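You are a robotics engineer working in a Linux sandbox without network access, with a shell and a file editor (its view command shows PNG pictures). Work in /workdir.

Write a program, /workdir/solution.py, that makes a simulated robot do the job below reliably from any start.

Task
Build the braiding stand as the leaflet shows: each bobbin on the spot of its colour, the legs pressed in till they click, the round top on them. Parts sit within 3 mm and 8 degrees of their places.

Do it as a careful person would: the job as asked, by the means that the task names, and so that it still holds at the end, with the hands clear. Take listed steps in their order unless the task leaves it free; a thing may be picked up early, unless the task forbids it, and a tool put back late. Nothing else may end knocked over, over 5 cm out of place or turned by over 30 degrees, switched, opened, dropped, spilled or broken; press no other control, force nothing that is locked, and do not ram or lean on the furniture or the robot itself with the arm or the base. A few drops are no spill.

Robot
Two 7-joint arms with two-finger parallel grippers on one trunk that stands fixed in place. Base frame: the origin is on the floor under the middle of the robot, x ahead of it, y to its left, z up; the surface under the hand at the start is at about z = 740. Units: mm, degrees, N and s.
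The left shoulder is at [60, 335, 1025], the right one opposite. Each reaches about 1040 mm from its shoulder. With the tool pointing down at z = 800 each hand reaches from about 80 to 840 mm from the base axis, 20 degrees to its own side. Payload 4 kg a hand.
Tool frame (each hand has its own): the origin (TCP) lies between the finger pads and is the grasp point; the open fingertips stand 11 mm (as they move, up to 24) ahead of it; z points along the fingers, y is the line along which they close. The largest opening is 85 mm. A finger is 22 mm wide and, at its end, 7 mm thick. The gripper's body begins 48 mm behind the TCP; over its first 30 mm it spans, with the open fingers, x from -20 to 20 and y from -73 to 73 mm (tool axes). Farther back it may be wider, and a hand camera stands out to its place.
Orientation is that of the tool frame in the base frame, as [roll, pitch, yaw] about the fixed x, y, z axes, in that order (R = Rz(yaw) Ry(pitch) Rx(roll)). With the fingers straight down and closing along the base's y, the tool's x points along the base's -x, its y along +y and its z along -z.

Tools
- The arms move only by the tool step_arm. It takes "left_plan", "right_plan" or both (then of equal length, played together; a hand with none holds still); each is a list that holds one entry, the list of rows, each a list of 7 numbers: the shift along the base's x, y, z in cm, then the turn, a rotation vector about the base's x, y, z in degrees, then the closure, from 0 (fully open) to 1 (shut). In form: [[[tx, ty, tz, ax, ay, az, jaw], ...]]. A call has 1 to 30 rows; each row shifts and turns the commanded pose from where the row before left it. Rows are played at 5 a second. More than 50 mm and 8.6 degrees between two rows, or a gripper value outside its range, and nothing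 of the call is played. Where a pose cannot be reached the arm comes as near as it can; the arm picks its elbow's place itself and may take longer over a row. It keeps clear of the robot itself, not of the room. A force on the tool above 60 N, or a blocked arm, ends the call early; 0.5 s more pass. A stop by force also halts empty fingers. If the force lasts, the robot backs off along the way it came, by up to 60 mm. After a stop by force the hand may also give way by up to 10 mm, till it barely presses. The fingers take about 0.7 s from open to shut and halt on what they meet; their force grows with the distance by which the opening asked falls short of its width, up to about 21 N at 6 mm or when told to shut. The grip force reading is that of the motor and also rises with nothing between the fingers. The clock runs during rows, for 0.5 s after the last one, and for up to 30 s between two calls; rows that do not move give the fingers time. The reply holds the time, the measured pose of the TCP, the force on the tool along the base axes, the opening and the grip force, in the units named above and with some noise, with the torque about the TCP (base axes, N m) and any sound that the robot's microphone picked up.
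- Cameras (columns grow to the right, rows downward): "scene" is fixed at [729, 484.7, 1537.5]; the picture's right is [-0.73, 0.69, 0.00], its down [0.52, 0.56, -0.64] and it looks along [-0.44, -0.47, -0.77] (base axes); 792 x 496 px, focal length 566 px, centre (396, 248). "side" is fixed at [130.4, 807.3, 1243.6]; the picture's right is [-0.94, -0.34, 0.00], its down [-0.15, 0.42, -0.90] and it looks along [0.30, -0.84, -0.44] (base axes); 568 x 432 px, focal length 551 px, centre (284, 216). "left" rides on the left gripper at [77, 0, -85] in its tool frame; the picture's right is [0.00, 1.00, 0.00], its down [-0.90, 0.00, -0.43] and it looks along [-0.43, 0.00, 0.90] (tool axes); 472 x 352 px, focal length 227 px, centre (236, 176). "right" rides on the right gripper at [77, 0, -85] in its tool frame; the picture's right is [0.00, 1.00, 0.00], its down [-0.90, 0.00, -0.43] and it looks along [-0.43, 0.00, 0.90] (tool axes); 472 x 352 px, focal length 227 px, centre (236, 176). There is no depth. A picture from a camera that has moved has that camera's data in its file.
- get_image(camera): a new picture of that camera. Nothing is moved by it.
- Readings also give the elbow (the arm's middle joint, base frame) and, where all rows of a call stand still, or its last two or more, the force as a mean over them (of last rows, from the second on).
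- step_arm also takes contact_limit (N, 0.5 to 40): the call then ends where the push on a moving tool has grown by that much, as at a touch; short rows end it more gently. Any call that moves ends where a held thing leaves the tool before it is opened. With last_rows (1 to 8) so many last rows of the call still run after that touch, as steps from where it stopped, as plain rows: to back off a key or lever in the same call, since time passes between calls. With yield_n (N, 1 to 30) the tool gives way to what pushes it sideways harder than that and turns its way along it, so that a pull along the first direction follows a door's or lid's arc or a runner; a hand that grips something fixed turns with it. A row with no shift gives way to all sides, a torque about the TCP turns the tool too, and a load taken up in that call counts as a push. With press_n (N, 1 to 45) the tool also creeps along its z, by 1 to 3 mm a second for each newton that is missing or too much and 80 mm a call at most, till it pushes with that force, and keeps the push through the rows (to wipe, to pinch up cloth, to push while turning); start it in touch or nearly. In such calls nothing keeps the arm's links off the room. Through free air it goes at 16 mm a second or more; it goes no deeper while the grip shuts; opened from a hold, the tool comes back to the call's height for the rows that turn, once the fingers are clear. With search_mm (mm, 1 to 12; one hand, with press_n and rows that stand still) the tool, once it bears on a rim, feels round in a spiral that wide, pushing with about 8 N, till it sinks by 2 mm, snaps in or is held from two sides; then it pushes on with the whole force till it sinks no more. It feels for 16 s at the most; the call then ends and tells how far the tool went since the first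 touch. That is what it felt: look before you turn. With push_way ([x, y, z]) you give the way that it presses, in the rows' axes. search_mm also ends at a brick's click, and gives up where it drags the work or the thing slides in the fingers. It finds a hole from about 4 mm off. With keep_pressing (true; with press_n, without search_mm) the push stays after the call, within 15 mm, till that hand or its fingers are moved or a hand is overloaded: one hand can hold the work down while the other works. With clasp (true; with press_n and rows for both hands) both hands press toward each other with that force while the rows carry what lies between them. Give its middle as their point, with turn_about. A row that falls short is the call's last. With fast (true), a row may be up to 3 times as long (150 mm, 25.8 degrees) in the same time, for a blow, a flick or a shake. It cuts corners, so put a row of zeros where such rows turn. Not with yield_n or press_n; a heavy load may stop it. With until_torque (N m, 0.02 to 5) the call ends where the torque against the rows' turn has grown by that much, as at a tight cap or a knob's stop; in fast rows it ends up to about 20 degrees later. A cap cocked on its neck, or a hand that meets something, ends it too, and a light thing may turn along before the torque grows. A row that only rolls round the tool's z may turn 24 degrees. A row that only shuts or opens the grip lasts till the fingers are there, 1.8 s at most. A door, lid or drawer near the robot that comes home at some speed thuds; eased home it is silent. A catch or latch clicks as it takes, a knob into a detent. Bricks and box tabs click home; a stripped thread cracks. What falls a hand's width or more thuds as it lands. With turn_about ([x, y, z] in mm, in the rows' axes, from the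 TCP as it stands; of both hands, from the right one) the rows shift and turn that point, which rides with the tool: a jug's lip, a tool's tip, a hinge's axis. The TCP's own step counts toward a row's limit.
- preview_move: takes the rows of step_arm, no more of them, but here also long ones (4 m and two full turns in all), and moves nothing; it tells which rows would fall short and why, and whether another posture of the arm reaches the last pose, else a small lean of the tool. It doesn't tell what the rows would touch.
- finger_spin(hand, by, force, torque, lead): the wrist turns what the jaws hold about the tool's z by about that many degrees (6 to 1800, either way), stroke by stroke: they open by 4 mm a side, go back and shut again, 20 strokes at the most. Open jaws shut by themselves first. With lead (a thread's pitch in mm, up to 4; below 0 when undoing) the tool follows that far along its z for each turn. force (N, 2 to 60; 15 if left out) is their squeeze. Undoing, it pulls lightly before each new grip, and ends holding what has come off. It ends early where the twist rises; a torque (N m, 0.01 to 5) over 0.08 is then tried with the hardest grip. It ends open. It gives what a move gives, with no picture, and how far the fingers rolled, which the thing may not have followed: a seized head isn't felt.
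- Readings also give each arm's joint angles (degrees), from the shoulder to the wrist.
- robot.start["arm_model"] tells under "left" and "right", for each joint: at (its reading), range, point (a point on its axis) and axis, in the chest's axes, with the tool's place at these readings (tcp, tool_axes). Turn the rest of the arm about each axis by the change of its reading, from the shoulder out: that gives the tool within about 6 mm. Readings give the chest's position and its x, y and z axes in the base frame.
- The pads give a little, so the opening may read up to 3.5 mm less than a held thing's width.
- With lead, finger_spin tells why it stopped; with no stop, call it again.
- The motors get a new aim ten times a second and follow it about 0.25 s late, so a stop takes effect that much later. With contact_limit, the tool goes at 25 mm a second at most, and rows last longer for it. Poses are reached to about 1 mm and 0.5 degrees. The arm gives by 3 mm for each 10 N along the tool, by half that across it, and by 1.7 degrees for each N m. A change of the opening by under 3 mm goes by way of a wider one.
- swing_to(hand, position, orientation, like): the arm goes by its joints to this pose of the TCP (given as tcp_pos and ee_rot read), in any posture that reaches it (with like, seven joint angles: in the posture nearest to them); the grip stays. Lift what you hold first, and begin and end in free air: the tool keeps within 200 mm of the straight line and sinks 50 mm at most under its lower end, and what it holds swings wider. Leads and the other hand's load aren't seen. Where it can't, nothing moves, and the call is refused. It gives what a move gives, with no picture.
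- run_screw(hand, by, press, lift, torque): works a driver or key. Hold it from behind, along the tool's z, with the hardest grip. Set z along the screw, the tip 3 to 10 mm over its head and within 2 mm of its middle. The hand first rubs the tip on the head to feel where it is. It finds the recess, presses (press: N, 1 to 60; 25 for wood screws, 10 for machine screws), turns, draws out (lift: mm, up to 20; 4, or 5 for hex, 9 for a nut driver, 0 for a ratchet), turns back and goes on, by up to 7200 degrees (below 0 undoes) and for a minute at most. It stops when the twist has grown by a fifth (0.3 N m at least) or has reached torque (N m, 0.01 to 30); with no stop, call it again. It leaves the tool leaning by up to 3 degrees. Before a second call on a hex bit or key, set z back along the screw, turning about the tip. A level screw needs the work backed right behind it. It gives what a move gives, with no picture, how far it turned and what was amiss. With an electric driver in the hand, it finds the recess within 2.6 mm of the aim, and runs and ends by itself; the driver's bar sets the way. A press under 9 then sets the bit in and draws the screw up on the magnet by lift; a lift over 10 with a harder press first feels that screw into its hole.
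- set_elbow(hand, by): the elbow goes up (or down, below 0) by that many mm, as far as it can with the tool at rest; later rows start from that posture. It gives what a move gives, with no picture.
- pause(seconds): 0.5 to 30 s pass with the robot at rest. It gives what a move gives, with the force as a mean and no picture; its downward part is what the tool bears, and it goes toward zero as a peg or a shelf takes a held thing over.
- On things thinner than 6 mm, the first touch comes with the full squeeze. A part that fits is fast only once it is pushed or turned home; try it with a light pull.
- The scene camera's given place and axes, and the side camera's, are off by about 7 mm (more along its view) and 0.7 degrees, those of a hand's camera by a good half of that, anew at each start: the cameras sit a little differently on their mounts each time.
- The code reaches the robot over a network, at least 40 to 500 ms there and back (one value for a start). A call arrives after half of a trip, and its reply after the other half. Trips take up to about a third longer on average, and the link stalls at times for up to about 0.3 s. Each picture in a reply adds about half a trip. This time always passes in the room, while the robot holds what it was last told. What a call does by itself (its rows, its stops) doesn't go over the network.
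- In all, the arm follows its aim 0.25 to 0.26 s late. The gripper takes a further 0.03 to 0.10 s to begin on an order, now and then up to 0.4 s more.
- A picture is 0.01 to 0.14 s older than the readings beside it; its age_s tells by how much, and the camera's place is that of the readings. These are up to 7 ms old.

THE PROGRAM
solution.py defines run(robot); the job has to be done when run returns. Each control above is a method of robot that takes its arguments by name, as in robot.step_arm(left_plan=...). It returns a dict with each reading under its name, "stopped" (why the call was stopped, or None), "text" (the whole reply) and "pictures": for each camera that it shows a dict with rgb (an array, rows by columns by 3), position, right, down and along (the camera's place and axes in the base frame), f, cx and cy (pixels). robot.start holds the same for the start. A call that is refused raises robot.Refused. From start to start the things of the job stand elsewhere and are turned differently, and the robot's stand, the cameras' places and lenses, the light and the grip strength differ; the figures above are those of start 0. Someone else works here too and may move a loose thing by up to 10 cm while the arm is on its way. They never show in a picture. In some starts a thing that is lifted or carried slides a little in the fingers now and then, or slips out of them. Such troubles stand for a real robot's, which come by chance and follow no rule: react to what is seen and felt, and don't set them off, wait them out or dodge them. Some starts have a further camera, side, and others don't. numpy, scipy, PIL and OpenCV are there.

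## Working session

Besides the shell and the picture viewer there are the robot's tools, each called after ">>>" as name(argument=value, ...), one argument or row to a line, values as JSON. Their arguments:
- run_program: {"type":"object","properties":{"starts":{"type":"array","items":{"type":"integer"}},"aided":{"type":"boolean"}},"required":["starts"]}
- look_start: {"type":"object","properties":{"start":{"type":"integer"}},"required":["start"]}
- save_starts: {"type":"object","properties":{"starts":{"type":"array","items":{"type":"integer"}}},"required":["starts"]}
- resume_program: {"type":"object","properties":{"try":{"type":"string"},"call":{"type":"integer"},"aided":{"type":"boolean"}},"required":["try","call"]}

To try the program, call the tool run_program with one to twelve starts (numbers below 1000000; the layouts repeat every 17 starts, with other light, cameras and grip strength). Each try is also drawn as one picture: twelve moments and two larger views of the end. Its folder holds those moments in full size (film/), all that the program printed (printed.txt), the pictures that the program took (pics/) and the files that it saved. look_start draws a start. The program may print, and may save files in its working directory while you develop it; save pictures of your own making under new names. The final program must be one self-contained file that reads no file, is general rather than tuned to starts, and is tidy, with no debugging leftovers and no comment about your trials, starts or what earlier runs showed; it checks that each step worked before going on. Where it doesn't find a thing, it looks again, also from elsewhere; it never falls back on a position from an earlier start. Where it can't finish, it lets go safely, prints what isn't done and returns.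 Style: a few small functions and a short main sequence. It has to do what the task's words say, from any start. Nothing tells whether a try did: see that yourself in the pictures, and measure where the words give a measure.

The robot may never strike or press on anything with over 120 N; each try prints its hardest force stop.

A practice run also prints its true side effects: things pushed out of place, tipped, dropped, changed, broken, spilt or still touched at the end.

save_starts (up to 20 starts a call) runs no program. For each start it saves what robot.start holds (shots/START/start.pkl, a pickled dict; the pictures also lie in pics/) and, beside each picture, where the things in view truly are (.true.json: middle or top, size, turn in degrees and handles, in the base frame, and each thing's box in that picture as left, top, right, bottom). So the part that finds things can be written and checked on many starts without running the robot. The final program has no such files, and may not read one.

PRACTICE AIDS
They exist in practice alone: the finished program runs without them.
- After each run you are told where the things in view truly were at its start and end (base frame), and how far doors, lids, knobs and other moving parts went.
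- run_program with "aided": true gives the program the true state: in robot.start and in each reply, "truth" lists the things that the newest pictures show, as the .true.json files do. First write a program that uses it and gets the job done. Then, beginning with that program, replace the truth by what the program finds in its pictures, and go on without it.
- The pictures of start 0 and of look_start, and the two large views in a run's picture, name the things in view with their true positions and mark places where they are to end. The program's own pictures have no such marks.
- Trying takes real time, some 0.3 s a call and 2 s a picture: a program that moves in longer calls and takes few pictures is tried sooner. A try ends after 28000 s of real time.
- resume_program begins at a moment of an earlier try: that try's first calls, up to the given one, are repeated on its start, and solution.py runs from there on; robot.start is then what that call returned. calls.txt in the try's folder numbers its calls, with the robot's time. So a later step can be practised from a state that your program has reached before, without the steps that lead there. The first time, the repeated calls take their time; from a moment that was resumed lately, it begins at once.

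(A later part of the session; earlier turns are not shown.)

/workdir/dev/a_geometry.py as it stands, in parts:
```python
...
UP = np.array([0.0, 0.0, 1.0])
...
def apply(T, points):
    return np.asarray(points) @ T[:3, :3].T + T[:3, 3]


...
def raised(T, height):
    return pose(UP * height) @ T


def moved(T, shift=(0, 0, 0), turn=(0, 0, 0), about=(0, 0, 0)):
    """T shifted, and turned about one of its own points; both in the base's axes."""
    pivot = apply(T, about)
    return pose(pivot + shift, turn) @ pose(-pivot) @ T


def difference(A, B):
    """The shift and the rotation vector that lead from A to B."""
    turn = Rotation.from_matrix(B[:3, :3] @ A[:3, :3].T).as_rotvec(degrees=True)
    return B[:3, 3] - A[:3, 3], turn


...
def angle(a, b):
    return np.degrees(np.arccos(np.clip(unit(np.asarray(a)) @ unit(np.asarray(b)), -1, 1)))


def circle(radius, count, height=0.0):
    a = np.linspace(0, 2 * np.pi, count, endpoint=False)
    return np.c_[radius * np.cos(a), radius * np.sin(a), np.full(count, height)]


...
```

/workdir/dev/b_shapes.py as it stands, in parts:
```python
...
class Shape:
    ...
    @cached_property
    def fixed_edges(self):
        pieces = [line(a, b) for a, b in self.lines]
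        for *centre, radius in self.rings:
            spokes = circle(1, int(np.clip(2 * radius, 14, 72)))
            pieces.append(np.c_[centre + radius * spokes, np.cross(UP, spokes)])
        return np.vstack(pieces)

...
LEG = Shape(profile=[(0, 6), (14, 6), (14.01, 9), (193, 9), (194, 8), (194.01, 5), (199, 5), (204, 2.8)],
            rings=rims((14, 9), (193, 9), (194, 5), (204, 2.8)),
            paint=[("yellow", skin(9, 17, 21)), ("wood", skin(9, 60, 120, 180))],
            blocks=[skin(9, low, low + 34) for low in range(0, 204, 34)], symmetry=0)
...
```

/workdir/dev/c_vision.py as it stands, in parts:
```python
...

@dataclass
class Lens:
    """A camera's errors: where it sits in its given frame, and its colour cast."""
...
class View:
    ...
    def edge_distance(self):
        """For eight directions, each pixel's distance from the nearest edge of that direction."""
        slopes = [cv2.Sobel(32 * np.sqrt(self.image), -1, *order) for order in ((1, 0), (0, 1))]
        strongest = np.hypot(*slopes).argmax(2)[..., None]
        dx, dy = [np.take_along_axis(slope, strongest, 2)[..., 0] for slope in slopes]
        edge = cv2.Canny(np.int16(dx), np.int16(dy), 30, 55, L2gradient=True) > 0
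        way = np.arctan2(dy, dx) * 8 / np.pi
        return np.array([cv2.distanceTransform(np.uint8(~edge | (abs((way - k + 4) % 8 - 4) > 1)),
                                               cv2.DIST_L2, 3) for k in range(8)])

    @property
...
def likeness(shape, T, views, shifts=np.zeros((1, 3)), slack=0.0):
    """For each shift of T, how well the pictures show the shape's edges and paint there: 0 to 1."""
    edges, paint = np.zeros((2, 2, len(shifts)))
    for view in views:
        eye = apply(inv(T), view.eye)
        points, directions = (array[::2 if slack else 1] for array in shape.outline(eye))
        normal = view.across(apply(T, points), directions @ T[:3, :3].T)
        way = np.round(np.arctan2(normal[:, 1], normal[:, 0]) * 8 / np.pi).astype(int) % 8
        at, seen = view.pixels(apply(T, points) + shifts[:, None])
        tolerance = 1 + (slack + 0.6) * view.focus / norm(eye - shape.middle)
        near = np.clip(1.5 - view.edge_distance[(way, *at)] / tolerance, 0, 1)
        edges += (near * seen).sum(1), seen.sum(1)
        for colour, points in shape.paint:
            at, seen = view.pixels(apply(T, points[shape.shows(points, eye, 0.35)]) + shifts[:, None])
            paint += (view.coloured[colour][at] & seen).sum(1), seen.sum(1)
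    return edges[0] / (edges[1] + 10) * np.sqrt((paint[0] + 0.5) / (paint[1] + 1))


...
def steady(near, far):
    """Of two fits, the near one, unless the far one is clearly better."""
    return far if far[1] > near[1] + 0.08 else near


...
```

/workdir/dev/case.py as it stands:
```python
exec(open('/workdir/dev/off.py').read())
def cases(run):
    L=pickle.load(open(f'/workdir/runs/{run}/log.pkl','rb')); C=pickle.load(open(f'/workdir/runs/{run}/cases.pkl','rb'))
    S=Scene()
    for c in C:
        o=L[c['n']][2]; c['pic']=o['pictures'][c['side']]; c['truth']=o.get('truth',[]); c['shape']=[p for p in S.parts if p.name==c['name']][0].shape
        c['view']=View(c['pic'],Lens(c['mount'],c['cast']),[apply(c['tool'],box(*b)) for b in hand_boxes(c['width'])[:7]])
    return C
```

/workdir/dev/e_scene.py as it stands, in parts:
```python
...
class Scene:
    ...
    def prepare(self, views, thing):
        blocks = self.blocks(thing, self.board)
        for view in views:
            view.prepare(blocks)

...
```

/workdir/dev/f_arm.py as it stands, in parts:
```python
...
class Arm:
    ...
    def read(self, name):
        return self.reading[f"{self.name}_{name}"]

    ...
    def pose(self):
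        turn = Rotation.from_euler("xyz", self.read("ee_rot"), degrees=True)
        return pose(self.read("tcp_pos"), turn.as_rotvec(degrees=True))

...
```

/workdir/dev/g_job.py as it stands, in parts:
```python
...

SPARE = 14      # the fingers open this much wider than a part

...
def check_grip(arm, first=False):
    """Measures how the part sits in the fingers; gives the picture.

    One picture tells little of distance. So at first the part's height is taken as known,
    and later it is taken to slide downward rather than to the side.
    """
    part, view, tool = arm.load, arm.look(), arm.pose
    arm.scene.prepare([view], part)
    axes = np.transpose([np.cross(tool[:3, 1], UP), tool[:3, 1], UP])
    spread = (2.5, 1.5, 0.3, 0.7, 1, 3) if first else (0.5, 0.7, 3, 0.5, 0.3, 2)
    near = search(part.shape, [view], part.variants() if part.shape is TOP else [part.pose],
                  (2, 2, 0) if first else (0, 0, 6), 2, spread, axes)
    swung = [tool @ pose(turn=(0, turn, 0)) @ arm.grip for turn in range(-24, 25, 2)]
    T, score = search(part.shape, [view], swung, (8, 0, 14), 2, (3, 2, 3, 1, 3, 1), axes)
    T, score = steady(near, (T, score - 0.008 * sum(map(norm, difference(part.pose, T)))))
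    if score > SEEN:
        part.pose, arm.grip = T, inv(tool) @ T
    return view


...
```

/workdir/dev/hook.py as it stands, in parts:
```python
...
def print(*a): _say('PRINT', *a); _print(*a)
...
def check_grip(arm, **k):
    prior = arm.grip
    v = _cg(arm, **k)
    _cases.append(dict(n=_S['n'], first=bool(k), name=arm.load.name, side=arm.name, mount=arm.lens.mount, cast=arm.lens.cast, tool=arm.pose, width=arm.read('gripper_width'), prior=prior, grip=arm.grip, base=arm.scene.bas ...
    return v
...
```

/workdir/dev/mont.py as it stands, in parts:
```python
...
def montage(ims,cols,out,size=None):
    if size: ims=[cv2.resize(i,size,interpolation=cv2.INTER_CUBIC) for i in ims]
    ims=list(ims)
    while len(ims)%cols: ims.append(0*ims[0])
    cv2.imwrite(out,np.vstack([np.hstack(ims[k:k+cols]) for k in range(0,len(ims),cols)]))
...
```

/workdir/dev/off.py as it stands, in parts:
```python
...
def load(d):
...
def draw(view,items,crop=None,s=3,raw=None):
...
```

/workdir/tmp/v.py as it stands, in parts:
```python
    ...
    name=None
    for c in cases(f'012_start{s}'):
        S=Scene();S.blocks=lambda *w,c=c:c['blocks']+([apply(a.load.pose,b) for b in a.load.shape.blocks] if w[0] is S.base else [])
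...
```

```bash
cd /workdir && cat > tmp/w.py <<'E'
exec(open('/workdir/dev/case.py').read())
ims=[]
for run,ns in (('012_start1',(197,)),('012_start2',(216,230)),('012_start8',(264,))):
    for c in cases(run):
        if c['n'] in ns:
            tt=min([t for t in c['truth'] if 'leg' in t['name']],key=lambda t:norm(apply(c['tool']@c['grip'],LEG.middle)-t['centre']))
            T=c['tool']@c['grip']
            if tt['tilt']<=1: T=pose(np.array(tt['centre'])-LEG.middle)
            v=c['view'];v.prepare([])
            print(c['n'],likeness(LEG,T,[v]),tt['tilt'])
            raw=dict(rgb=(255*(c['pic']['rgb']/255)**.6).astype(np.uint8))
            im=draw(v,[(LEG,T)],s=4,raw=raw)
            e=cv2.resize(np.uint8(v.edge_distance.min(0)==0)*255,None,fx=4,fy=4,interpolation=cv2.INTER_NEAREST)
            ims+=[im[460:1200,860:1030],np.dstack([e]*3)[460:1200,860:1030]]
montage(ims,8,'tmp/a.png')
E
python tmp/w.py
```

```text
197 [0.41] 0
216 [0.34] 0
230 [0.54] 1
264 [0.48] 0
```

View /workdir/tmp/a.png

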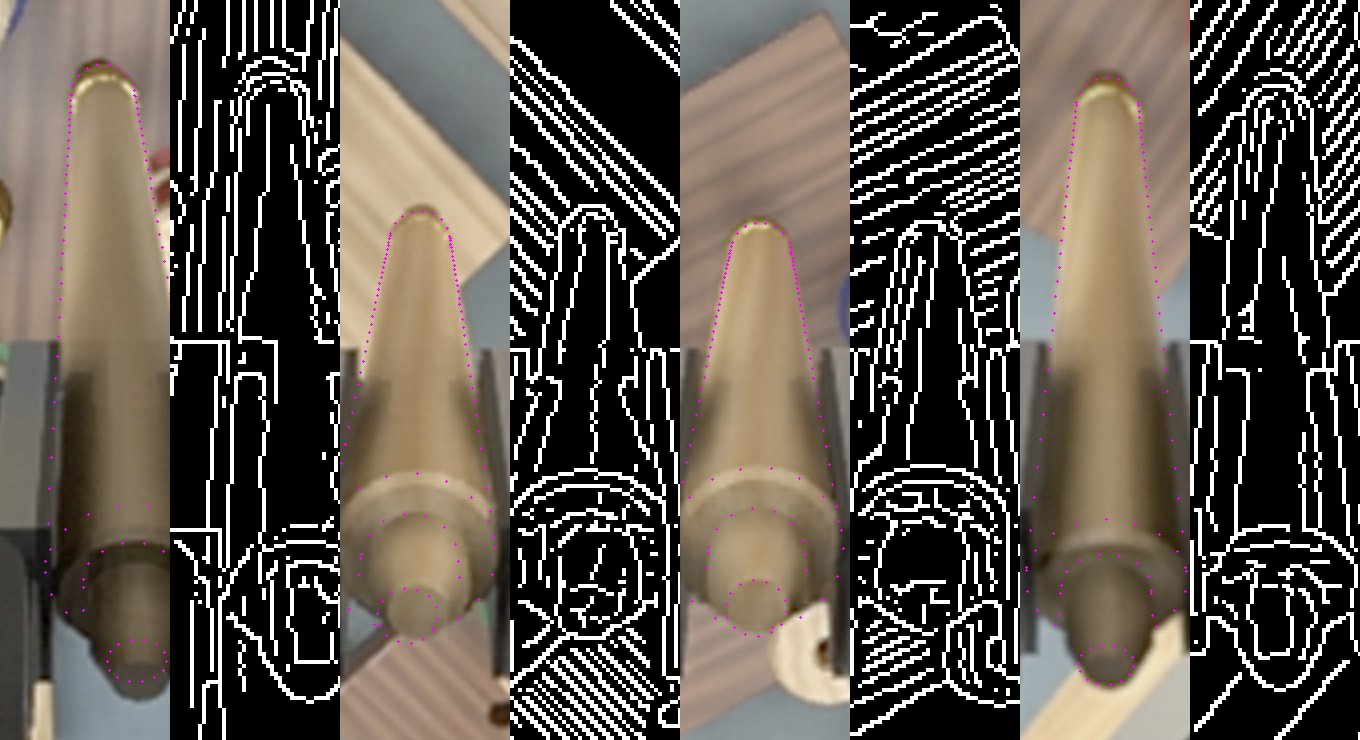

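```bash
cd /workdir && cat > dev/t_hand.py <<'E'
exec(open('/workdir/dev/case.py').read())
import collections
class A: pass
def truth_cases(runs,kinds,every=1):
    out=[]
    for run in runs:
        name=None
        for c in cases(run):
            first=c.get('first',c['name']!=name or c['n']-n>12);name=c['name'];n=c['n']
            if first: prior=c['prior']
            k=name.split()[-1] if 'leg' not in name else 'leg'
            tt=min([t for t in c['truth'] if name.split()[0] in t['name']] or [None],key=lambda t:t and norm(apply(c['tool']@prior,c['shape'].middle)-t['centre']))
            if not tt or k not in kinds: continue
            T=c['tool']@prior
            if abs(angle(T[:3,2],UP)-tt['tilt'])>2.5 and abs(180-angle(T[:3,2],UP)-tt['tilt'])>2.5: continue
            c['true']=moved(T,tt['centre']-apply(T,c['shape'].middle));c['k']=k;c['run']=run
            out.append(c)
    return out[::every]
def trial(c,dz,pitch,shape=None):
    S=Scene();S.blocks=lambda *w:c['blocks']
    a=A();a.scene=S;a.pose=c['tool'];a.look=lambda:c['view'];a.load=[p for p in S.parts if p.name==c['name']][0]
    if shape: a.load.shape=shape
    P=pose((0,0,12));a.load.pose=raised(a.pose@P@pose(turn=(0,pitch,0))@inv(P)@inv(a.pose)@c['true'],dz);a.grip=inv(a.pose)@a.load.pose
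    check_grip(a)
    return a.load.pose[:3,3]-c['true'][:3,3]
def report(C,shape=None,tests=((0,0),(4.5,0),(9,0),(0,4),(3,-10))):
    for k in sorted({c['k'] for c in C}):
        line=k
        for dz,p in tests:
            e=np.array([trial(c,dz,p,shape) for c in C if c['k']==k]);l=norm(e[:,:2],axis=1);z=abs(e[:,2])
            line+=f" | dz{dz} p{p}: lat {np.median(l):.1f} >3.5:{(l>3.5).mean():.2f} z {np.median(z):.1f} >4:{(z>4).mean():.2f}"
        print(line,len(e),flush=True)
E
cat > tmp/w.py <<'E'
exec(open('/workdir/dev/t_hand.py').read())
C=truth_cases([f'012_start{s}' for s in (1,2,3,6,7,8)],['leg'],3)
def variant(rings,side):
    sh=replace(LEG)
    pieces=[]
    for h,r,n in rings:
        sp=circle(1,n);pieces.append(np.c_[(0,0,h)+r*sp,np.cross(UP,sp)])
    sh.__dict__['fixed_edges']=np.vstack(pieces)
    return sh
V={'now':None,
'dense':variant([(14,9,36),(193,9,48),(194,5,28),(204,2.8,24)],0),
'dense2':variant([(0,6,20),(14,9,36),(192.5,9,48),(194,7.8,40),(194,5,28),(204,2.8,24)],0),
'dense3':variant([(14,9,48),(193,9,72),(194,5,36),(204,2.8,36)],0)}
for k in sys.argv[1:]:
    print(k);report(C,V[k])
E
(python tmp/w.py now dense > tmp/o1 2>&1 & python tmp/w.py dense2 dense3 > tmp/o2 2>&1; wait); cat tmp/o1 tmp/o2
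```

```text
now
leg | dz0 p0: lat 0.2 >3.5:0.03 z 1.2 >4:0.16 | dz4.5 p0: lat 0.2 >3.5:0.03 z 0.9 >4:0.11 | dz9 p0: lat 0.3 >3.5:0.03 z 3.9 >4:0.47 | dz0 p4: lat 11.8 >3.5:0.92 z 1.1 >4:0.11 | dz3 p-10: lat 29.5 >3.5:1.00 z 7.0 >4:0.74 38
dense
leg | dz0 p0: lat 0.3 >3.5:0.00 z 1.0 >4:0.05 | dz4.5 p0: lat 0.3 >3.5:0.00 z 0.9 >4:0.08 | dz9 p0: lat 0.4 >3.5:0.16 z 3.3 >4:0.24 | dz0 p4: lat 11.8 >3.5:0.92 z 0.9 >4:0.11 | dz3 p-10: lat 29.5 >3.5:1.00 z 7.5 >4:0.87 38
dense2
leg | dz0 p0: lat 0.3 >3.5:0.00 z 1.0 >4:0.03 | dz4.5 p0: lat 0.3 >3.5:0.05 z 1.0 >4:0.03 | dz9 p0: lat 0.4 >3.5:0.13 z 3.4 >4:0.34 | dz0 p4: lat 11.8 >3.5:0.97 z 0.9 >4:0.03 | dz3 p-10: lat 29.5 >3.5:1.00 z 7.9 >4:0.95 38
dense3
leg | dz0 p0: lat 0.3 >3.5:0.00 z 0.9 >4:0.05 | dz4.5 p0: lat 0.3 >3.5:0.03 z 0.8 >4:0.05 | dz9 p0: lat 0.4 >3.5:0.16 z 3.3 >4:0.26 | dz0 p4: lat 11.8 >3.5:0.97 z 0.9 >4:0.05 | dz3 p-10: lat 29.5 >3.5:1.00 z 6.9 >4:0.84 38
```

```bash
cd /workdir && python - <<'E'
def sub(f,a,b):
    s=open(f).read(); assert a in s,(f,a); open(f,'w').write(s.replace(a,b))
f='dev/c_vision.py'
sub(f,'''"""For eight directions, each pixel's distance from the nearest edge of that direction."""''','''"""Each pixel's distance from the nearest edge, and the nearest strong one, of eight directions."""''')
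sub(f,'''        edge = cv2.Canny(np.int16(dx), np.int16(dy), 30, 55, L2gradient=True) > 0
        way = np.arctan2(dy, dx) * 8 / np.pi
        return np.array([cv2.distanceTransform(np.uint8(~edge | (abs((way - k + 4) % 8 - 4) > 1)),
                                               cv2.DIST_L2, 3) for k in range(8)])
''','''        edge = cv2.Canny(np.int16(dx), np.int16(dy), 30, 55, L2gradient=True) > 0
        way = np.arctan2(dy, dx) * 8 / np.pi
        return np.array([[cv2.distanceTransform(np.uint8(~kept | (abs((way - k + 4) % 8 - 4) > 1)), cv2.DIST_L2, 3)
                          for k in range(8)] for kept in (edge, edge & (np.hypot(dx, dy) > STRONG))])
''')
sub(f,'''        near = np.clip(1.5 - view.edge_distance[(way, *at)] / tolerance, 0, 1)
''','''        near = np.clip(1.5 - view.edge_distance[:, way, at[0], at[1]] / tolerance, 0, 1).mean(0)
''')
sub(f,'''@dataclass
class Lens:''','''STRONG = 110


@dataclass
class Lens:''')
g='dev/g_job.py'
sub(g,'''    T, score = steady(near, (T, score - 0.008 * sum(map(norm, difference(part.pose, T)))))
''','''    change = difference(inv(arm.grip), inv(T) @ tool)
    T, score = steady(near, (T, score - PEN * sum(map(norm, change))))
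''')
sub(g,'SPARE = 14','PEN = 0.003\nSPARE = 14')
E
cat > tmp/w.py <<'E'
exec(open('/workdir/dev/t_hand.py').read())
C=truth_cases([f'012_start{s}' for s in (1,2,3,6,7,8)],['leg'],3)
def variant(rings):
    sh=replace(LEG)
    pieces=[]
    for h,r,n in rings:
        sp=circle(1,n);pieces.append(np.c_[(0,0,h)+r*sp,np.cross(UP,sp)])
    sh.__dict__['fixed_edges']=np.vstack(pieces)
    return sh
V={'a':variant([(14,9,48),(193,9,40),(194,5,24),(204,2.8,20)]),
'b':variant([(14,9,96),(193,9,40),(194,5,24),(204,2.8,20)]),
'c':variant([(14,9,60),(22,9,60),(193,9,40),(194,5,24),(204,2.8,20)])}
for k in sys.argv[1:]:
    STRONG=float(k[1:])
    for c in C: c['view'].__dict__.pop('edge_distance',None)
    print(k);report(C,V[k[0]],((0,0),(4.5,0),(0,4),(3,-10)))
E
(python tmp/w.py a0 a110 b110 > tmp/o1 2>&1 & python tmp/w.py b0 b170 c110 > tmp/o2 2>&1; wait); cat tmp/o1 tmp/o2
```

```text
a0
leg | dz0 p0: lat 0.3 >3.5:0.05 z 1.1 >4:0.08 | dz4.5 p0: lat 0.3 >3.5:0.08 z 1.3 >4:0.13 | dz0 p4: lat 3.7 >3.5:0.55 z 1.6 >4:0.37 | dz3 p-10: lat 2.9 >3.5:0.29 z 3.2 >4:0.47 38
a110
leg | dz0 p0: lat 0.3 >3.5:0.05 z 1.1 >4:0.08 | dz4.5 p0: lat 0.4 >3.5:0.08 z 1.4 >4:0.18 | dz0 p4: lat 3.5 >3.5:0.47 z 4.1 >4:0.50 | dz3 p-10: lat 2.8 >3.5:0.32 z 4.7 >4:0.53 38
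b110
leg | dz0 p0: lat 0.6 >3.5:0.11 z 1.1 >4:0.16 | dz4.5 p0: lat 0.6 >3.5:0.11 z 1.6 >4:0.21 | dz0 p4: lat 3.1 >3.5:0.42 z 5.3 >4:0.66 | dz3 p-10: lat 2.9 >3.5:0.32 z 4.7 >4:0.66 38
b0
leg | dz0 p0: lat 0.5 >3.5:0.05 z 1.1 >4:0.13 | dz4.5 p0: lat 0.6 >3.5:0.13 z 1.5 >4:0.16 | dz0 p4: lat 3.5 >3.5:0.47 z 4.7 >4:0.53 | dz3 p-10: lat 3.0 >3.5:0.32 z 4.3 >4:0.53 38
b170
leg | dz0 p0: lat 0.5 >3.5:0.03 z 1.4 >4:0.21 | dz4.5 p0: lat 0.6 >3.5:0.08 z 1.4 >4:0.24 | dz0 p4: lat 3.4 >3.5:0.45 z 4.6 >4:0.53 | dz3 p-10: lat 2.7 >3.5:0.24 z 4.9 >4:0.61 38
c110
leg | dz0 p0: lat 0.5 >3.5:0.03 z 1.0 >4:0.08 | dz4.5 p0: lat 0.5 >3.5:0.08 z 1.1 >4:0.16 | dz0 p4: lat 2.4 >3.5:0.32 z 5.5 >4:0.53 | dz3 p-10: lat 2.6 >3.5:0.34 z 4.2 >4:0.53 38
```

```bash
cd /workdir && ls && ls dev && cat mk.sh && wc -l dev/*.py && cat dev/a_geometry.py dev/b_shapes.py
```

```text
dev
mk.sh
old
pics
runs
shots
solution.py
start0
tmp
a_geometry.py
b_shapes.py
c_vision.py
calls.py
case.py
collect.py
colstat.py
d_hand.py
e_scene.py
f_arm.py
fit0.py
fit1.py
g_job.py
hook.py
mont.py
off.py
shots.py
slides.py
t_cal.py
t_col.py
t_find.py
t_find2.py
t_find3.py
t_hand.py
t_prof.py
t_prof2.py
x_shapes.py
xlib.py
#!/bin/bash
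cd /workdir; cat dev/[a-h]_*.py > solution.py; [ "$1" = final ] || cat dev/hook.py >> solution.py; python -c "import solution" && wc -l solution.py
   98 dev/a_geometry.py
  114 dev/b_shapes.py
  200 dev/c_vision.py
   10 dev/calls.py
    8 dev/case.py
   34 dev/collect.py
   14 dev/colstat.py
   17 dev/d_hand.py
  219 dev/e_scene.py
  145 dev/f_arm.py
   36 dev/fit0.py
   46 dev/fit1.py
  370 dev/g_job.py
   73 dev/hook.py
   13 dev/mont.py
   29 dev/off.py
    6 dev/shots.py
   12 dev/slides.py
   17 dev/t_cal.py
   33 dev/t_col.py
   25 dev/t_find.py
   15 dev/t_find2.py
   23 dev/t_find3.py
   32 dev/t_hand.py
   30 dev/t_prof.py
   17 dev/t_prof2.py
   28 dev/x_shapes.py
   43 dev/xlib.py
 1707 total
"""Builds the braiding stand: counterweight, four bobbins, four legs, round top.

Units are mm, degrees and N. Poses are 4 x 4 matrices in the base frame. Things are found by
fitting their shapes to the pictures of the hand cameras, which are calibrated on the stand's base.
"""
from contextlib import suppress
from dataclasses import dataclass, field, replace
from functools import cached_property, partial
from itertools import product

import cv2
import numpy as np
from numpy.linalg import inv, norm
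from scipy.spatial.transform import Rotation

UP = np.array([0.0, 0.0, 1.0])
TABLE_Z = 740.0


class Trouble(Exception):
    """A step could not be done."""


# ---------------------------------------------------------------- geometry

def unit(v):
    return v / np.maximum(norm(v, axis=-1, keepdims=True), 1e-9)


def pose(at=(0, 0, 0), turn=(0, 0, 0)):
    """The pose with this position and this rotation vector."""
    T = np.eye(4)
    T[:3, :3] = Rotation.from_rotvec(turn, degrees=True).as_matrix()
    T[:3, 3] = at
    return T


def apply(T, points):
    return np.asarray(points) @ T[:3, :3].T + T[:3, 3]


def spun(T, degrees):
    """T turned about its own z."""
    return T @ pose(turn=UP * degrees)


def raised(T, height):
    return pose(UP * height) @ T


def moved(T, shift=(0, 0, 0), turn=(0, 0, 0), about=(0, 0, 0)):
    """T shifted, and turned about one of its own points; both in the base's axes."""
    pivot = apply(T, about)
    return pose(pivot + shift, turn) @ pose(-pivot) @ T


def difference(A, B):
    """The shift and the rotation vector that lead from A to B."""
    turn = Rotation.from_matrix(B[:3, :3] @ A[:3, :3].T).as_rotvec(degrees=True)
    return B[:3, 3] - A[:3, 3], turn


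def pointing(axis, at=(0, 0, 0)):
    """A pose with its z along the axis and its y level."""
    return pose(at, UP * np.degrees(np.arctan2(axis[1], axis[0]))) @ pose(turn=(0, angle(axis, UP), 0))


def heading(T):
    return np.degrees(np.arctan2(T[1, 0], T[0, 0]))


def angle(a, b):
    return np.degrees(np.arccos(np.clip(unit(np.asarray(a)) @ unit(np.asarray(b)), -1, 1)))


def circle(radius, count, height=0.0):
    a = np.linspace(0, 2 * np.pi, count, endpoint=False)
    return np.c_[radius * np.cos(a), radius * np.sin(a), np.full(count, height)]


def grid(*axes):
    return np.stack(np.meshgrid(*axes, indexing="ij"), -1).reshape(-1, len(axes)).astype(float)


def box(low, high, step=1e6):
    """The corners of a box; with a step, points that fill it."""
    return grid(*[np.linspace(a, b, int(np.ceil((b - a) / step)) + 1) for a, b in zip(low, high)])


def draw_heights(canvas, blocks, to_pixels):
    """Paints the hull of each block of points with the height of its top, the highest last."""
    for block in sorted(blocks, key=lambda points: points[:, 2].max()):
        hull = cv2.convexHull(np.clip(to_pixels(block), -3000, 3000).round().astype(np.int32))
        cv2.fillConvexPoly(canvas, hull, float(block[:, 2].max()))
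    return canvas


DOWN = pose(turn=(0, 180, 0))


# ---------------------------------------------------------------- shapes

@dataclass(eq=False)
class Shape:
    """What a thing looks like, in its own frame: origin in the middle of its foot, z up."""
    profile: list = ()      # (height, radius) of a turned thing
    rings: list = ()        # round edges: (x, y, height, radius)
    lines: list = ()        # straight edges: (from, to)
    paint: list = ()        # (colour, points on the surface)
    blocks: list = ()       # sets of points whose hulls hold the thing
    symmetry: float = 360   # it looks the same when turned by this much

    @cached_property
    def hull(self):
        return np.vstack(self.blocks)

    @cached_property
    def middle(self):
        return UP * self.hull[:, 2].max() / 2

    @cached_property
    def fixed_edges(self):
        pieces = [line(a, b) for a, b in self.lines]
        for *centre, radius in self.rings:
            spokes = circle(1, int(np.clip(2 * radius, 14, 72)))
            pieces.append(np.c_[centre + radius * spokes, np.cross(UP, spokes)])
        return np.vstack(pieces)

    def outline(self, eye):
        """Points on the edges that are seen from the eye, and the edges' directions there."""
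        pieces = [self.fixed_edges]
        for (low, radius), (high, upper_radius) in zip(self.profile, self.profile[1:]):
            if radius == upper_radius and high - low > 4 and norm(eye[:2]) > 1.2 * radius:
                aside = np.arccos(radius / norm(eye[:2]))
                for a in np.arctan2(eye[1], eye[0]) + np.array([-aside, aside]):
                    x, y = radius * np.cos(a), radius * np.sin(a)
                    pieces.append(line((x, y, low + 1), (x, y, high - 1)))
        edges = np.vstack(pieces)
        edges = edges[self.shows(edges[:, :3], eye)]
        return edges[:, :3], edges[:, 3:]

    def shows(self, points, eye, room=-0.05):
        """Which of the points the thing doesn't hide itself; with room, by a clear angle."""
        if not self.profile:
            return np.ones(len(points), bool)
        steps = np.geomspace(1.5, 60, 18)
        ray = points[:, None] + unit(eye - points)[:, None] * steps[:, None]
        radius = np.interp(ray[..., 2], *np.transpose(self.profile), left=-9, right=-9)
        return (np.hypot(ray[..., 0], ray[..., 1]) > radius + room * np.minimum(steps, 4)).all(1)


def line(a, b):
    """Points along a straight edge, with its direction."""
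    way = np.subtract(b, a, dtype=float)
    points = np.linspace(a, b, int(np.clip(norm(way) / 3, 2, 32)))
    return np.c_[points, np.tile(unit(way), (len(points), 1))]


def rectangle(low, high):
    """The edges of a rectangle that has two of them along y."""
    corners = [low, (low[0], high[1], low[2]), high, (high[0], low[1], high[2])]
    return list(zip(corners, corners[1:] + corners[:1]))


def skin(radius, *heights):
    return np.vstack([circle(radius, 16, height) for height in heights])


def rims(*rings):
    return [(0, 0, height, radius) for height, radius in rings]


def bobbin_shape(colour):
    half = [(0, 16), (2, 18), (7, 18), (9, 15.8)]
    profile = half + [(38 - height, radius) for height, radius in half[::-1]]
    return Shape(profile=profile, rings=rims(*profile, (0, 5.8), (38, 5.8)),
                 paint=[(colour, skin(15.8, 12, 17, 21, 26))], blocks=[skin(18, 0, 38)], symmetry=0)


WEIGHT = Shape(profile=[(0, 12.7), (1.3, 14), (28, 14), (31, 4.5), (36, 4.5), (38, 8), (47, 8), (48, 7)],
               rings=rims((1.3, 14), (28, 14), (38, 8), (48, 7.2)),
               paint=[("yellow", np.vstack([skin(14, 4, 13, 22), skin(8, 42)]))],
               blocks=[skin(14, 0, 30), skin(8, 30, 48)], symmetry=0)
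LEG = Shape(profile=[(0, 6), (14, 6), (14.01, 9), (193, 9), (194, 8), (194.01, 5), (199, 5), (204, 2.8)],
            rings=rims((14, 9), (193, 9), (194, 5), (204, 2.8)),
            paint=[("yellow", skin(9, 17, 21)), ("wood", skin(9, 60, 120, 180))],
            blocks=[skin(9, low, low + 34) for low in range(0, 204, 34)], symmetry=0)

BASE_TOP, PEG_TOP = 20, 42
SPOTS = {"red": (-70, 0), "green": (0, 70), "yellow": (70, 0), "blue": (0, -70)}
HOLES = list(product((-42, 42), repeat=2))
BASE = Shape(rings=[(*at, BASE_TOP, 21.5) for at in SPOTS.values()]
             + [(*at, BASE_TOP, 6.8) for at in HOLES] + rims((BASE_TOP, 15.3)),
             lines=rectangle((-94, -94, BASE_TOP), (94, 94, BASE_TOP)),
             paint=[(colour, circle(19, 12, BASE_TOP) + (*at, 0)) for colour, at in SPOTS.items()],
             blocks=[box((-95, -95, 0), (95, 95, BASE_TOP))]
             + [skin(4, BASE_TOP, PEG_TOP) + (*at, 0) for at in SPOTS.values()])
TOP = Shape(profile=[(0, 75), (18, 75)],
            rings=rims((0, 75), (18, 74), (18, 22.8)) + [(*at, 18, 3) for at in HOLES],
            paint=[("wood", np.vstack([circle(35, 8, 18), circle(68, 16, 18)]))],
            blocks=[skin(76, 0, 18)], symmetry=90)

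MAT_TOP, BOARD_HALF = 12, np.array([155, 360])
RACK = [(x, y, 18) for y in (200, 260) for x in (20, 90)]
BOARD = Shape(lines=rectangle((-151, -356, MAT_TOP), (151, 356, MAT_TOP))
              + rectangle((0, 175, 32), (110, 285, 32)),
              paint=[("mat", grid([-140, -60, 140], np.linspace(-345, 345, 10), [MAT_TOP]))],
              blocks=[box((*-BOARD_HALF, 0), (*BOARD_HALF, MAT_TOP)), box((0, 175, 0), (110, 285, 32))]
              + [box((-10, y - 6, 0), (140, y + 6, 24)) for y in (-293, -197)])
LEAFLET = Shape(lines=rectangle((0, -210, 0), (135, 210, 265)),
                paint=[("white", grid([3], np.linspace(-200, 200, 20), [6]))],
                blocks=[box((0.51 * low, -210, low), (195, 210, low + 19)) for low in range(0, 265, 19)])
```

```bash
cd /workdir && cat dev/c_vision.py dev/d_hand.py
```

```text
# ---------------------------------------------------------------- pictures

COLOURS = {"red": ((-25, 18), (0.5, 1)), "yellow": ((30, 65), (0.5, 1)), "green": ((75, 165), (0.3, 1)),
           "blue": ((212, 270), (0.3, 1)), "wood": ((22, 75), (0.1, 0.5)), "mat": ((160, 225), (0.07, 0.4)),
           "white": ((-60, 300), (0, 0.17))}       # ranges of hue and saturation


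STRONG = 110


@dataclass
class Lens:
    """A camera's errors: where it sits in its given frame, and its colour cast."""
    mount: np.ndarray = field(default_factory=pose)
    cast: np.ndarray = field(default_factory=lambda: np.ones(3))


class View:
    """A hand camera's picture; hand holds the blocks of the hand that took it."""

    def __init__(self, picture, lens, hand):
        self.rgb = picture["rgb"].astype(np.float32)
        self.image = cv2.GaussianBlur(self.rgb, (0, 0), 0.7)
        self.focus, self.centre = picture["f"], np.array([picture["cx"], picture["cy"]]) - 0.5
        axes = Rotation.from_matrix(np.transpose([picture[k] for k in ("right", "down", "along")]))
        self.given = pose(picture["position"], axes.as_rotvec(degrees=True))
        self.lens, self.hand = lens, hand
        self.prepare([])

    def prepare(self, blocks):
        """Sorts the pixels by colour, and notes up to which height the hand or the blocks hide things."""
        blank = np.zeros(self.image.shape[:2], np.float32)
        cover = draw_heights(blank.copy(), blocks, self.project)
        cover[draw_heights(blank, self.hand, self.project) > 0] = np.inf
        self.cover = cv2.dilate(cover, np.ones((3, 3)))
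        hue, saturation, _ = cv2.split(cv2.cvtColor(np.float32(self.rgb / self.lens.cast), cv2.COLOR_RGB2HSV))
        hue = (hue + 60) % 360 - 60
        self.coloured = {name: (hue >= h0) & (hue < h1) & (saturation >= s0) & (saturation <= s1)
                         for name, ((h0, h1), (s0, s1)) in COLOURS.items()}

    @cached_property
    def edge_distance(self):
        """Each pixel's distance from the nearest edge, and the nearest strong one, of eight directions."""
        slopes = [cv2.Sobel(32 * np.sqrt(self.image), -1, *order) for order in ((1, 0), (0, 1))]
        strongest = np.hypot(*slopes).argmax(2)[..., None]
        dx, dy = [np.take_along_axis(slope, strongest, 2)[..., 0] for slope in slopes]
        edge = cv2.Canny(np.int16(dx), np.int16(dy), 30, 55, L2gradient=True) > 0
        way = np.arctan2(dy, dx) * 8 / np.pi
        return np.array([[cv2.distanceTransform(np.uint8(~kept | (abs((way - k + 4) % 8 - 4) > 1)), cv2.DIST_L2, 3)
                          for k in range(8)] for kept in (edge, edge & (np.hypot(dx, dy) > STRONG))])

    @property
    def eye(self):
        return apply(self.given, self.lens.mount[:3, 3])

    def project(self, points):
        camera = self.given @ self.lens.mount
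        local = (points - camera[:3, 3]) @ camera[:3, :3]
        return self.focus * local[..., :2] / np.maximum(local[..., 2:], 1.0) + self.centre

    def pixels(self, points):
        """Rows and columns of the points, and which of them are in sight."""
        u, v = np.moveaxis(self.project(points).round().astype(int), -1, 0)
        rows, columns = self.cover.shape
        inside = (u > 2) & (u < columns - 3) & (v > 2) & (v < rows - 3)
        at = v * inside, u * inside
        return at, inside & (points[..., 2] > self.cover[at] - 4)

    def across(self, points, directions):
        """Unit vectors in the picture that are square to these edges."""
        along = unit(self.project(points + 0.1 * directions) - self.project(points))
        return along[:, ::-1] * (1, -1)


def match_edges(view, shape, T, reach):
    """For the shape's edge points: the point, the picture's edge within reach (px), its normal."""
    points, directions = shape.outline(apply(inv(T), view.eye))
    seen = view.pixels(apply(T, points))[1]
    points, directions = points[seen], directions[seen]
    if not len(points):
        return points, np.zeros((0, 2)), np.zeros((0, 2))
    start = view.project(apply(T, points))
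    normal = view.across(apply(T, points), directions @ T[:3, :3].T)
    steps = np.arange(-reach - 1.25, reach + 1.3, 0.5)
    strips = (start[:, None] + steps[:, None] * normal[:, None]).astype(np.float32)
    colours = cv2.remap(view.image, strips, None, cv2.INTER_CUBIC, borderMode=cv2.BORDER_REPLICATE)
    contrast = norm(colours[:, 3:] - colours[:, :-3], axis=2)
    before, here, after = contrast[:, :-2], contrast[:, 1:-1], contrast[:, 2:]
    offsets = steps[1:-4] + 0.75
    merit = here * (here >= np.maximum(np.maximum(before, after), 7)) * np.exp(-(offsets / reach) ** 2)
    best = np.arange(len(points)), merit.argmax(1)
    fine = 0.25 * (before - after)[best] / np.minimum((before + after - 2 * here)[best], -1e-3)
    found = merit[best] > 0
    return points[found], (start + (offsets[best[1]] + fine)[:, None] * normal)[found], normal[found]


def misses(views, matches, T):
    """How far (px) the shape's edges at pose T are from the edges matched to them."""
    return np.concatenate([((view.project(apply(T, points)) - edge) * normal).sum(1)
                           for view, (points, edge, normal) in zip(views, matches)])


def solve(residuals, count, scale):
    """Robust least squares for parameters that are each expected to lie within about 1."""
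    x = np.zeros(count)
    for _ in range(6):
        r = residuals(x)
        J = np.transpose([residuals(x + step) - r for step in 1e-3 * np.eye(count)]) / 1e-3
        weighted = J.T / (1 + (r / scale) ** 2) / (1.5 + scale) ** 2
        x -= np.linalg.solve(weighted @ J + np.eye(count), weighted @ r + x)
    return x


def fit(shape, T, views, spread, axes=np.eye(3), reaches=(4, 2.5, 1.5)):
    """The pose near T that suits the pictures best.

    spread tells how far it may shift (mm) along and turn (degrees) about each of the axes.
    """
    def varied(x):
        step = x * spread
        return moved(T, axes @ step[:3], axes @ step[3:], shape.middle)

    best = T
    for reach in reaches:
        matches = [match_edges(view, shape, best, reach) for view in views]
        best = varied(solve(lambda x: misses(views, matches, varied(x)), 6, reach / 3))
    return best


def calibrate(lens, views, bases):
    """Sets the lens's mount so that all views show one base; gives that base's pose."""
    first = bases[0]

    def varied(x):
        step = x * (4, 4, 4, 0.5, 0.5, 0.5, 8, 8, 8, 0.3, 0.3, 2)
        lens.mount = pose(step[:3], step[3:6])
        return moved(first, step[6:9], step[9:])

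    for reach in (2.5, 2, 1.5):
        matches = [match_edges(view, BASE, base, reach) for view, base in zip(views, bases)]
        bases = [varied(solve(lambda x: misses(views, matches, varied(x)), 12, reach / 3))] * len(views)
    return bases[0]


def colour_cast(views, base):
    """The camera's tint, from the red, green and blue spots, which add up to a known near-grey."""
    spots = [apply(base, circle(14, 8, BASE_TOP) + (*SPOTS[colour], 0)) for colour in ("red", "green", "blue")]
    total = sum(np.median(np.vstack([view.image[view.pixels(spot)[0]] for view in views]), 0)
                for spot in spots) / (1.05, 1, 1.08)
    return total / total.mean()


def likeness(shape, T, views, shifts=np.zeros((1, 3)), slack=0.0):
    """For each shift of T, how well the pictures show the shape's edges and paint there: 0 to 1."""
    edges, paint = np.zeros((2, 2, len(shifts)))
    for view in views:
        eye = apply(inv(T), view.eye)
        points, directions = (array[::2 if slack else 1] for array in shape.outline(eye))
        normal = view.across(apply(T, points), directions @ T[:3, :3].T)
        way = np.round(np.arctan2(normal[:, 1], normal[:, 0]) * 8 / np.pi).astype(int) % 8
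        at, seen = view.pixels(apply(T, points) + shifts[:, None])
        tolerance = 1 + (slack + 0.6) * view.focus / norm(eye - shape.middle)
        near = np.clip(1.5 - view.edge_distance[:, way, at[0], at[1]] / tolerance, 0, 1).mean(0)
        edges += (near * seen).sum(1), seen.sum(1)
        for colour, points in shape.paint:
            at, seen = view.pixels(apply(T, points[shape.shows(points, eye, 0.35)]) + shifts[:, None])
            paint += (view.coloured[colour][at] & seen).sum(1), seen.sum(1)
    return edges[0] / (edges[1] + 10) * np.sqrt((paint[0] + 0.5) / (paint[1] + 1))


def search(shape, views, guesses, extent, step, spread, axes=np.eye(3)):
    """The best pose within the extent (mm along the axes) of any of the guesses, and its likeness."""
    shifts = box(np.negative(extent), extent, step) @ axes.T
    scores = [likeness(shape, T, views, shifts, step / 2) for T in guesses]
    ranked = sorted(zip(scores, guesses), key=lambda pair: -pair[0].max())
    fits = [fit(shape, moved(T, shifts[score.argmax()]), views, spread, axes) for score, T in ranked[:5]]
    return max(((T, likeness(shape, T, views)[0]) for T in fits), key=lambda pair: pair[1])


def steady(near, far):
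    """Of two fits, the near one, unless the far one is clearly better."""
    return far if far[1] > near[1] + 0.08 else near


def patches(colour, views, count=6):
    """The places just over the table at which the pictures agree best on this colour."""
    places = box((150, -650, TABLE_Z + 28), (850, 650, TABLE_Z + 28), 5)
    votes, voters = np.zeros((2, len(places)))
    for view in views:
        at, seen = view.pixels(places)
        votes += seen * np.sqrt(cv2.blur(np.float32(view.coloured[colour]), (11, 11)).clip(0)[at])
        voters += seen
    votes /= voters + 1
    found = []
    while len(found) < count and votes.max() > 0.05:
        found.append(places[votes.argmax()])
        votes[norm(places - found[-1], axis=1) < 30] = 0
    return found


# ---------------------------------------------------------------- the hand and the arm

def hand_boxes(width):
    """The boxes (low and high corner, tool frame) that hold a hand opened this wide."""
    tip = np.interp(width, (0, 36, 51, 70, 85), (24, 22, 20, 16, 11))
    finger = [((-11, 0, tip - 14), (11, 9, tip)), ((-11, 0, tip - 37), (11, 13, tip - 14)),
              ((-18, 0, -48), (18, 32, tip - 37))]
    fingers = [np.sort(np.add(corners, (0, width / 2, 0)) * (1, side, 1), 0)
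               for corners in finger for side in (1, -1)]
    return fingers + [((-20, -70, -90), (20, 70, -48)), ((-56, -20, -125), (100, 20, -80)),
                      ((-45, -48, -175), (82, 48, -122)), ((-40, -40, -360), (40, 40, -88))]


def hand_points(width):
    return np.vstack([box(low, high, 14 if low[2] > -50 else 21) for low, high in hand_boxes(width)])
```

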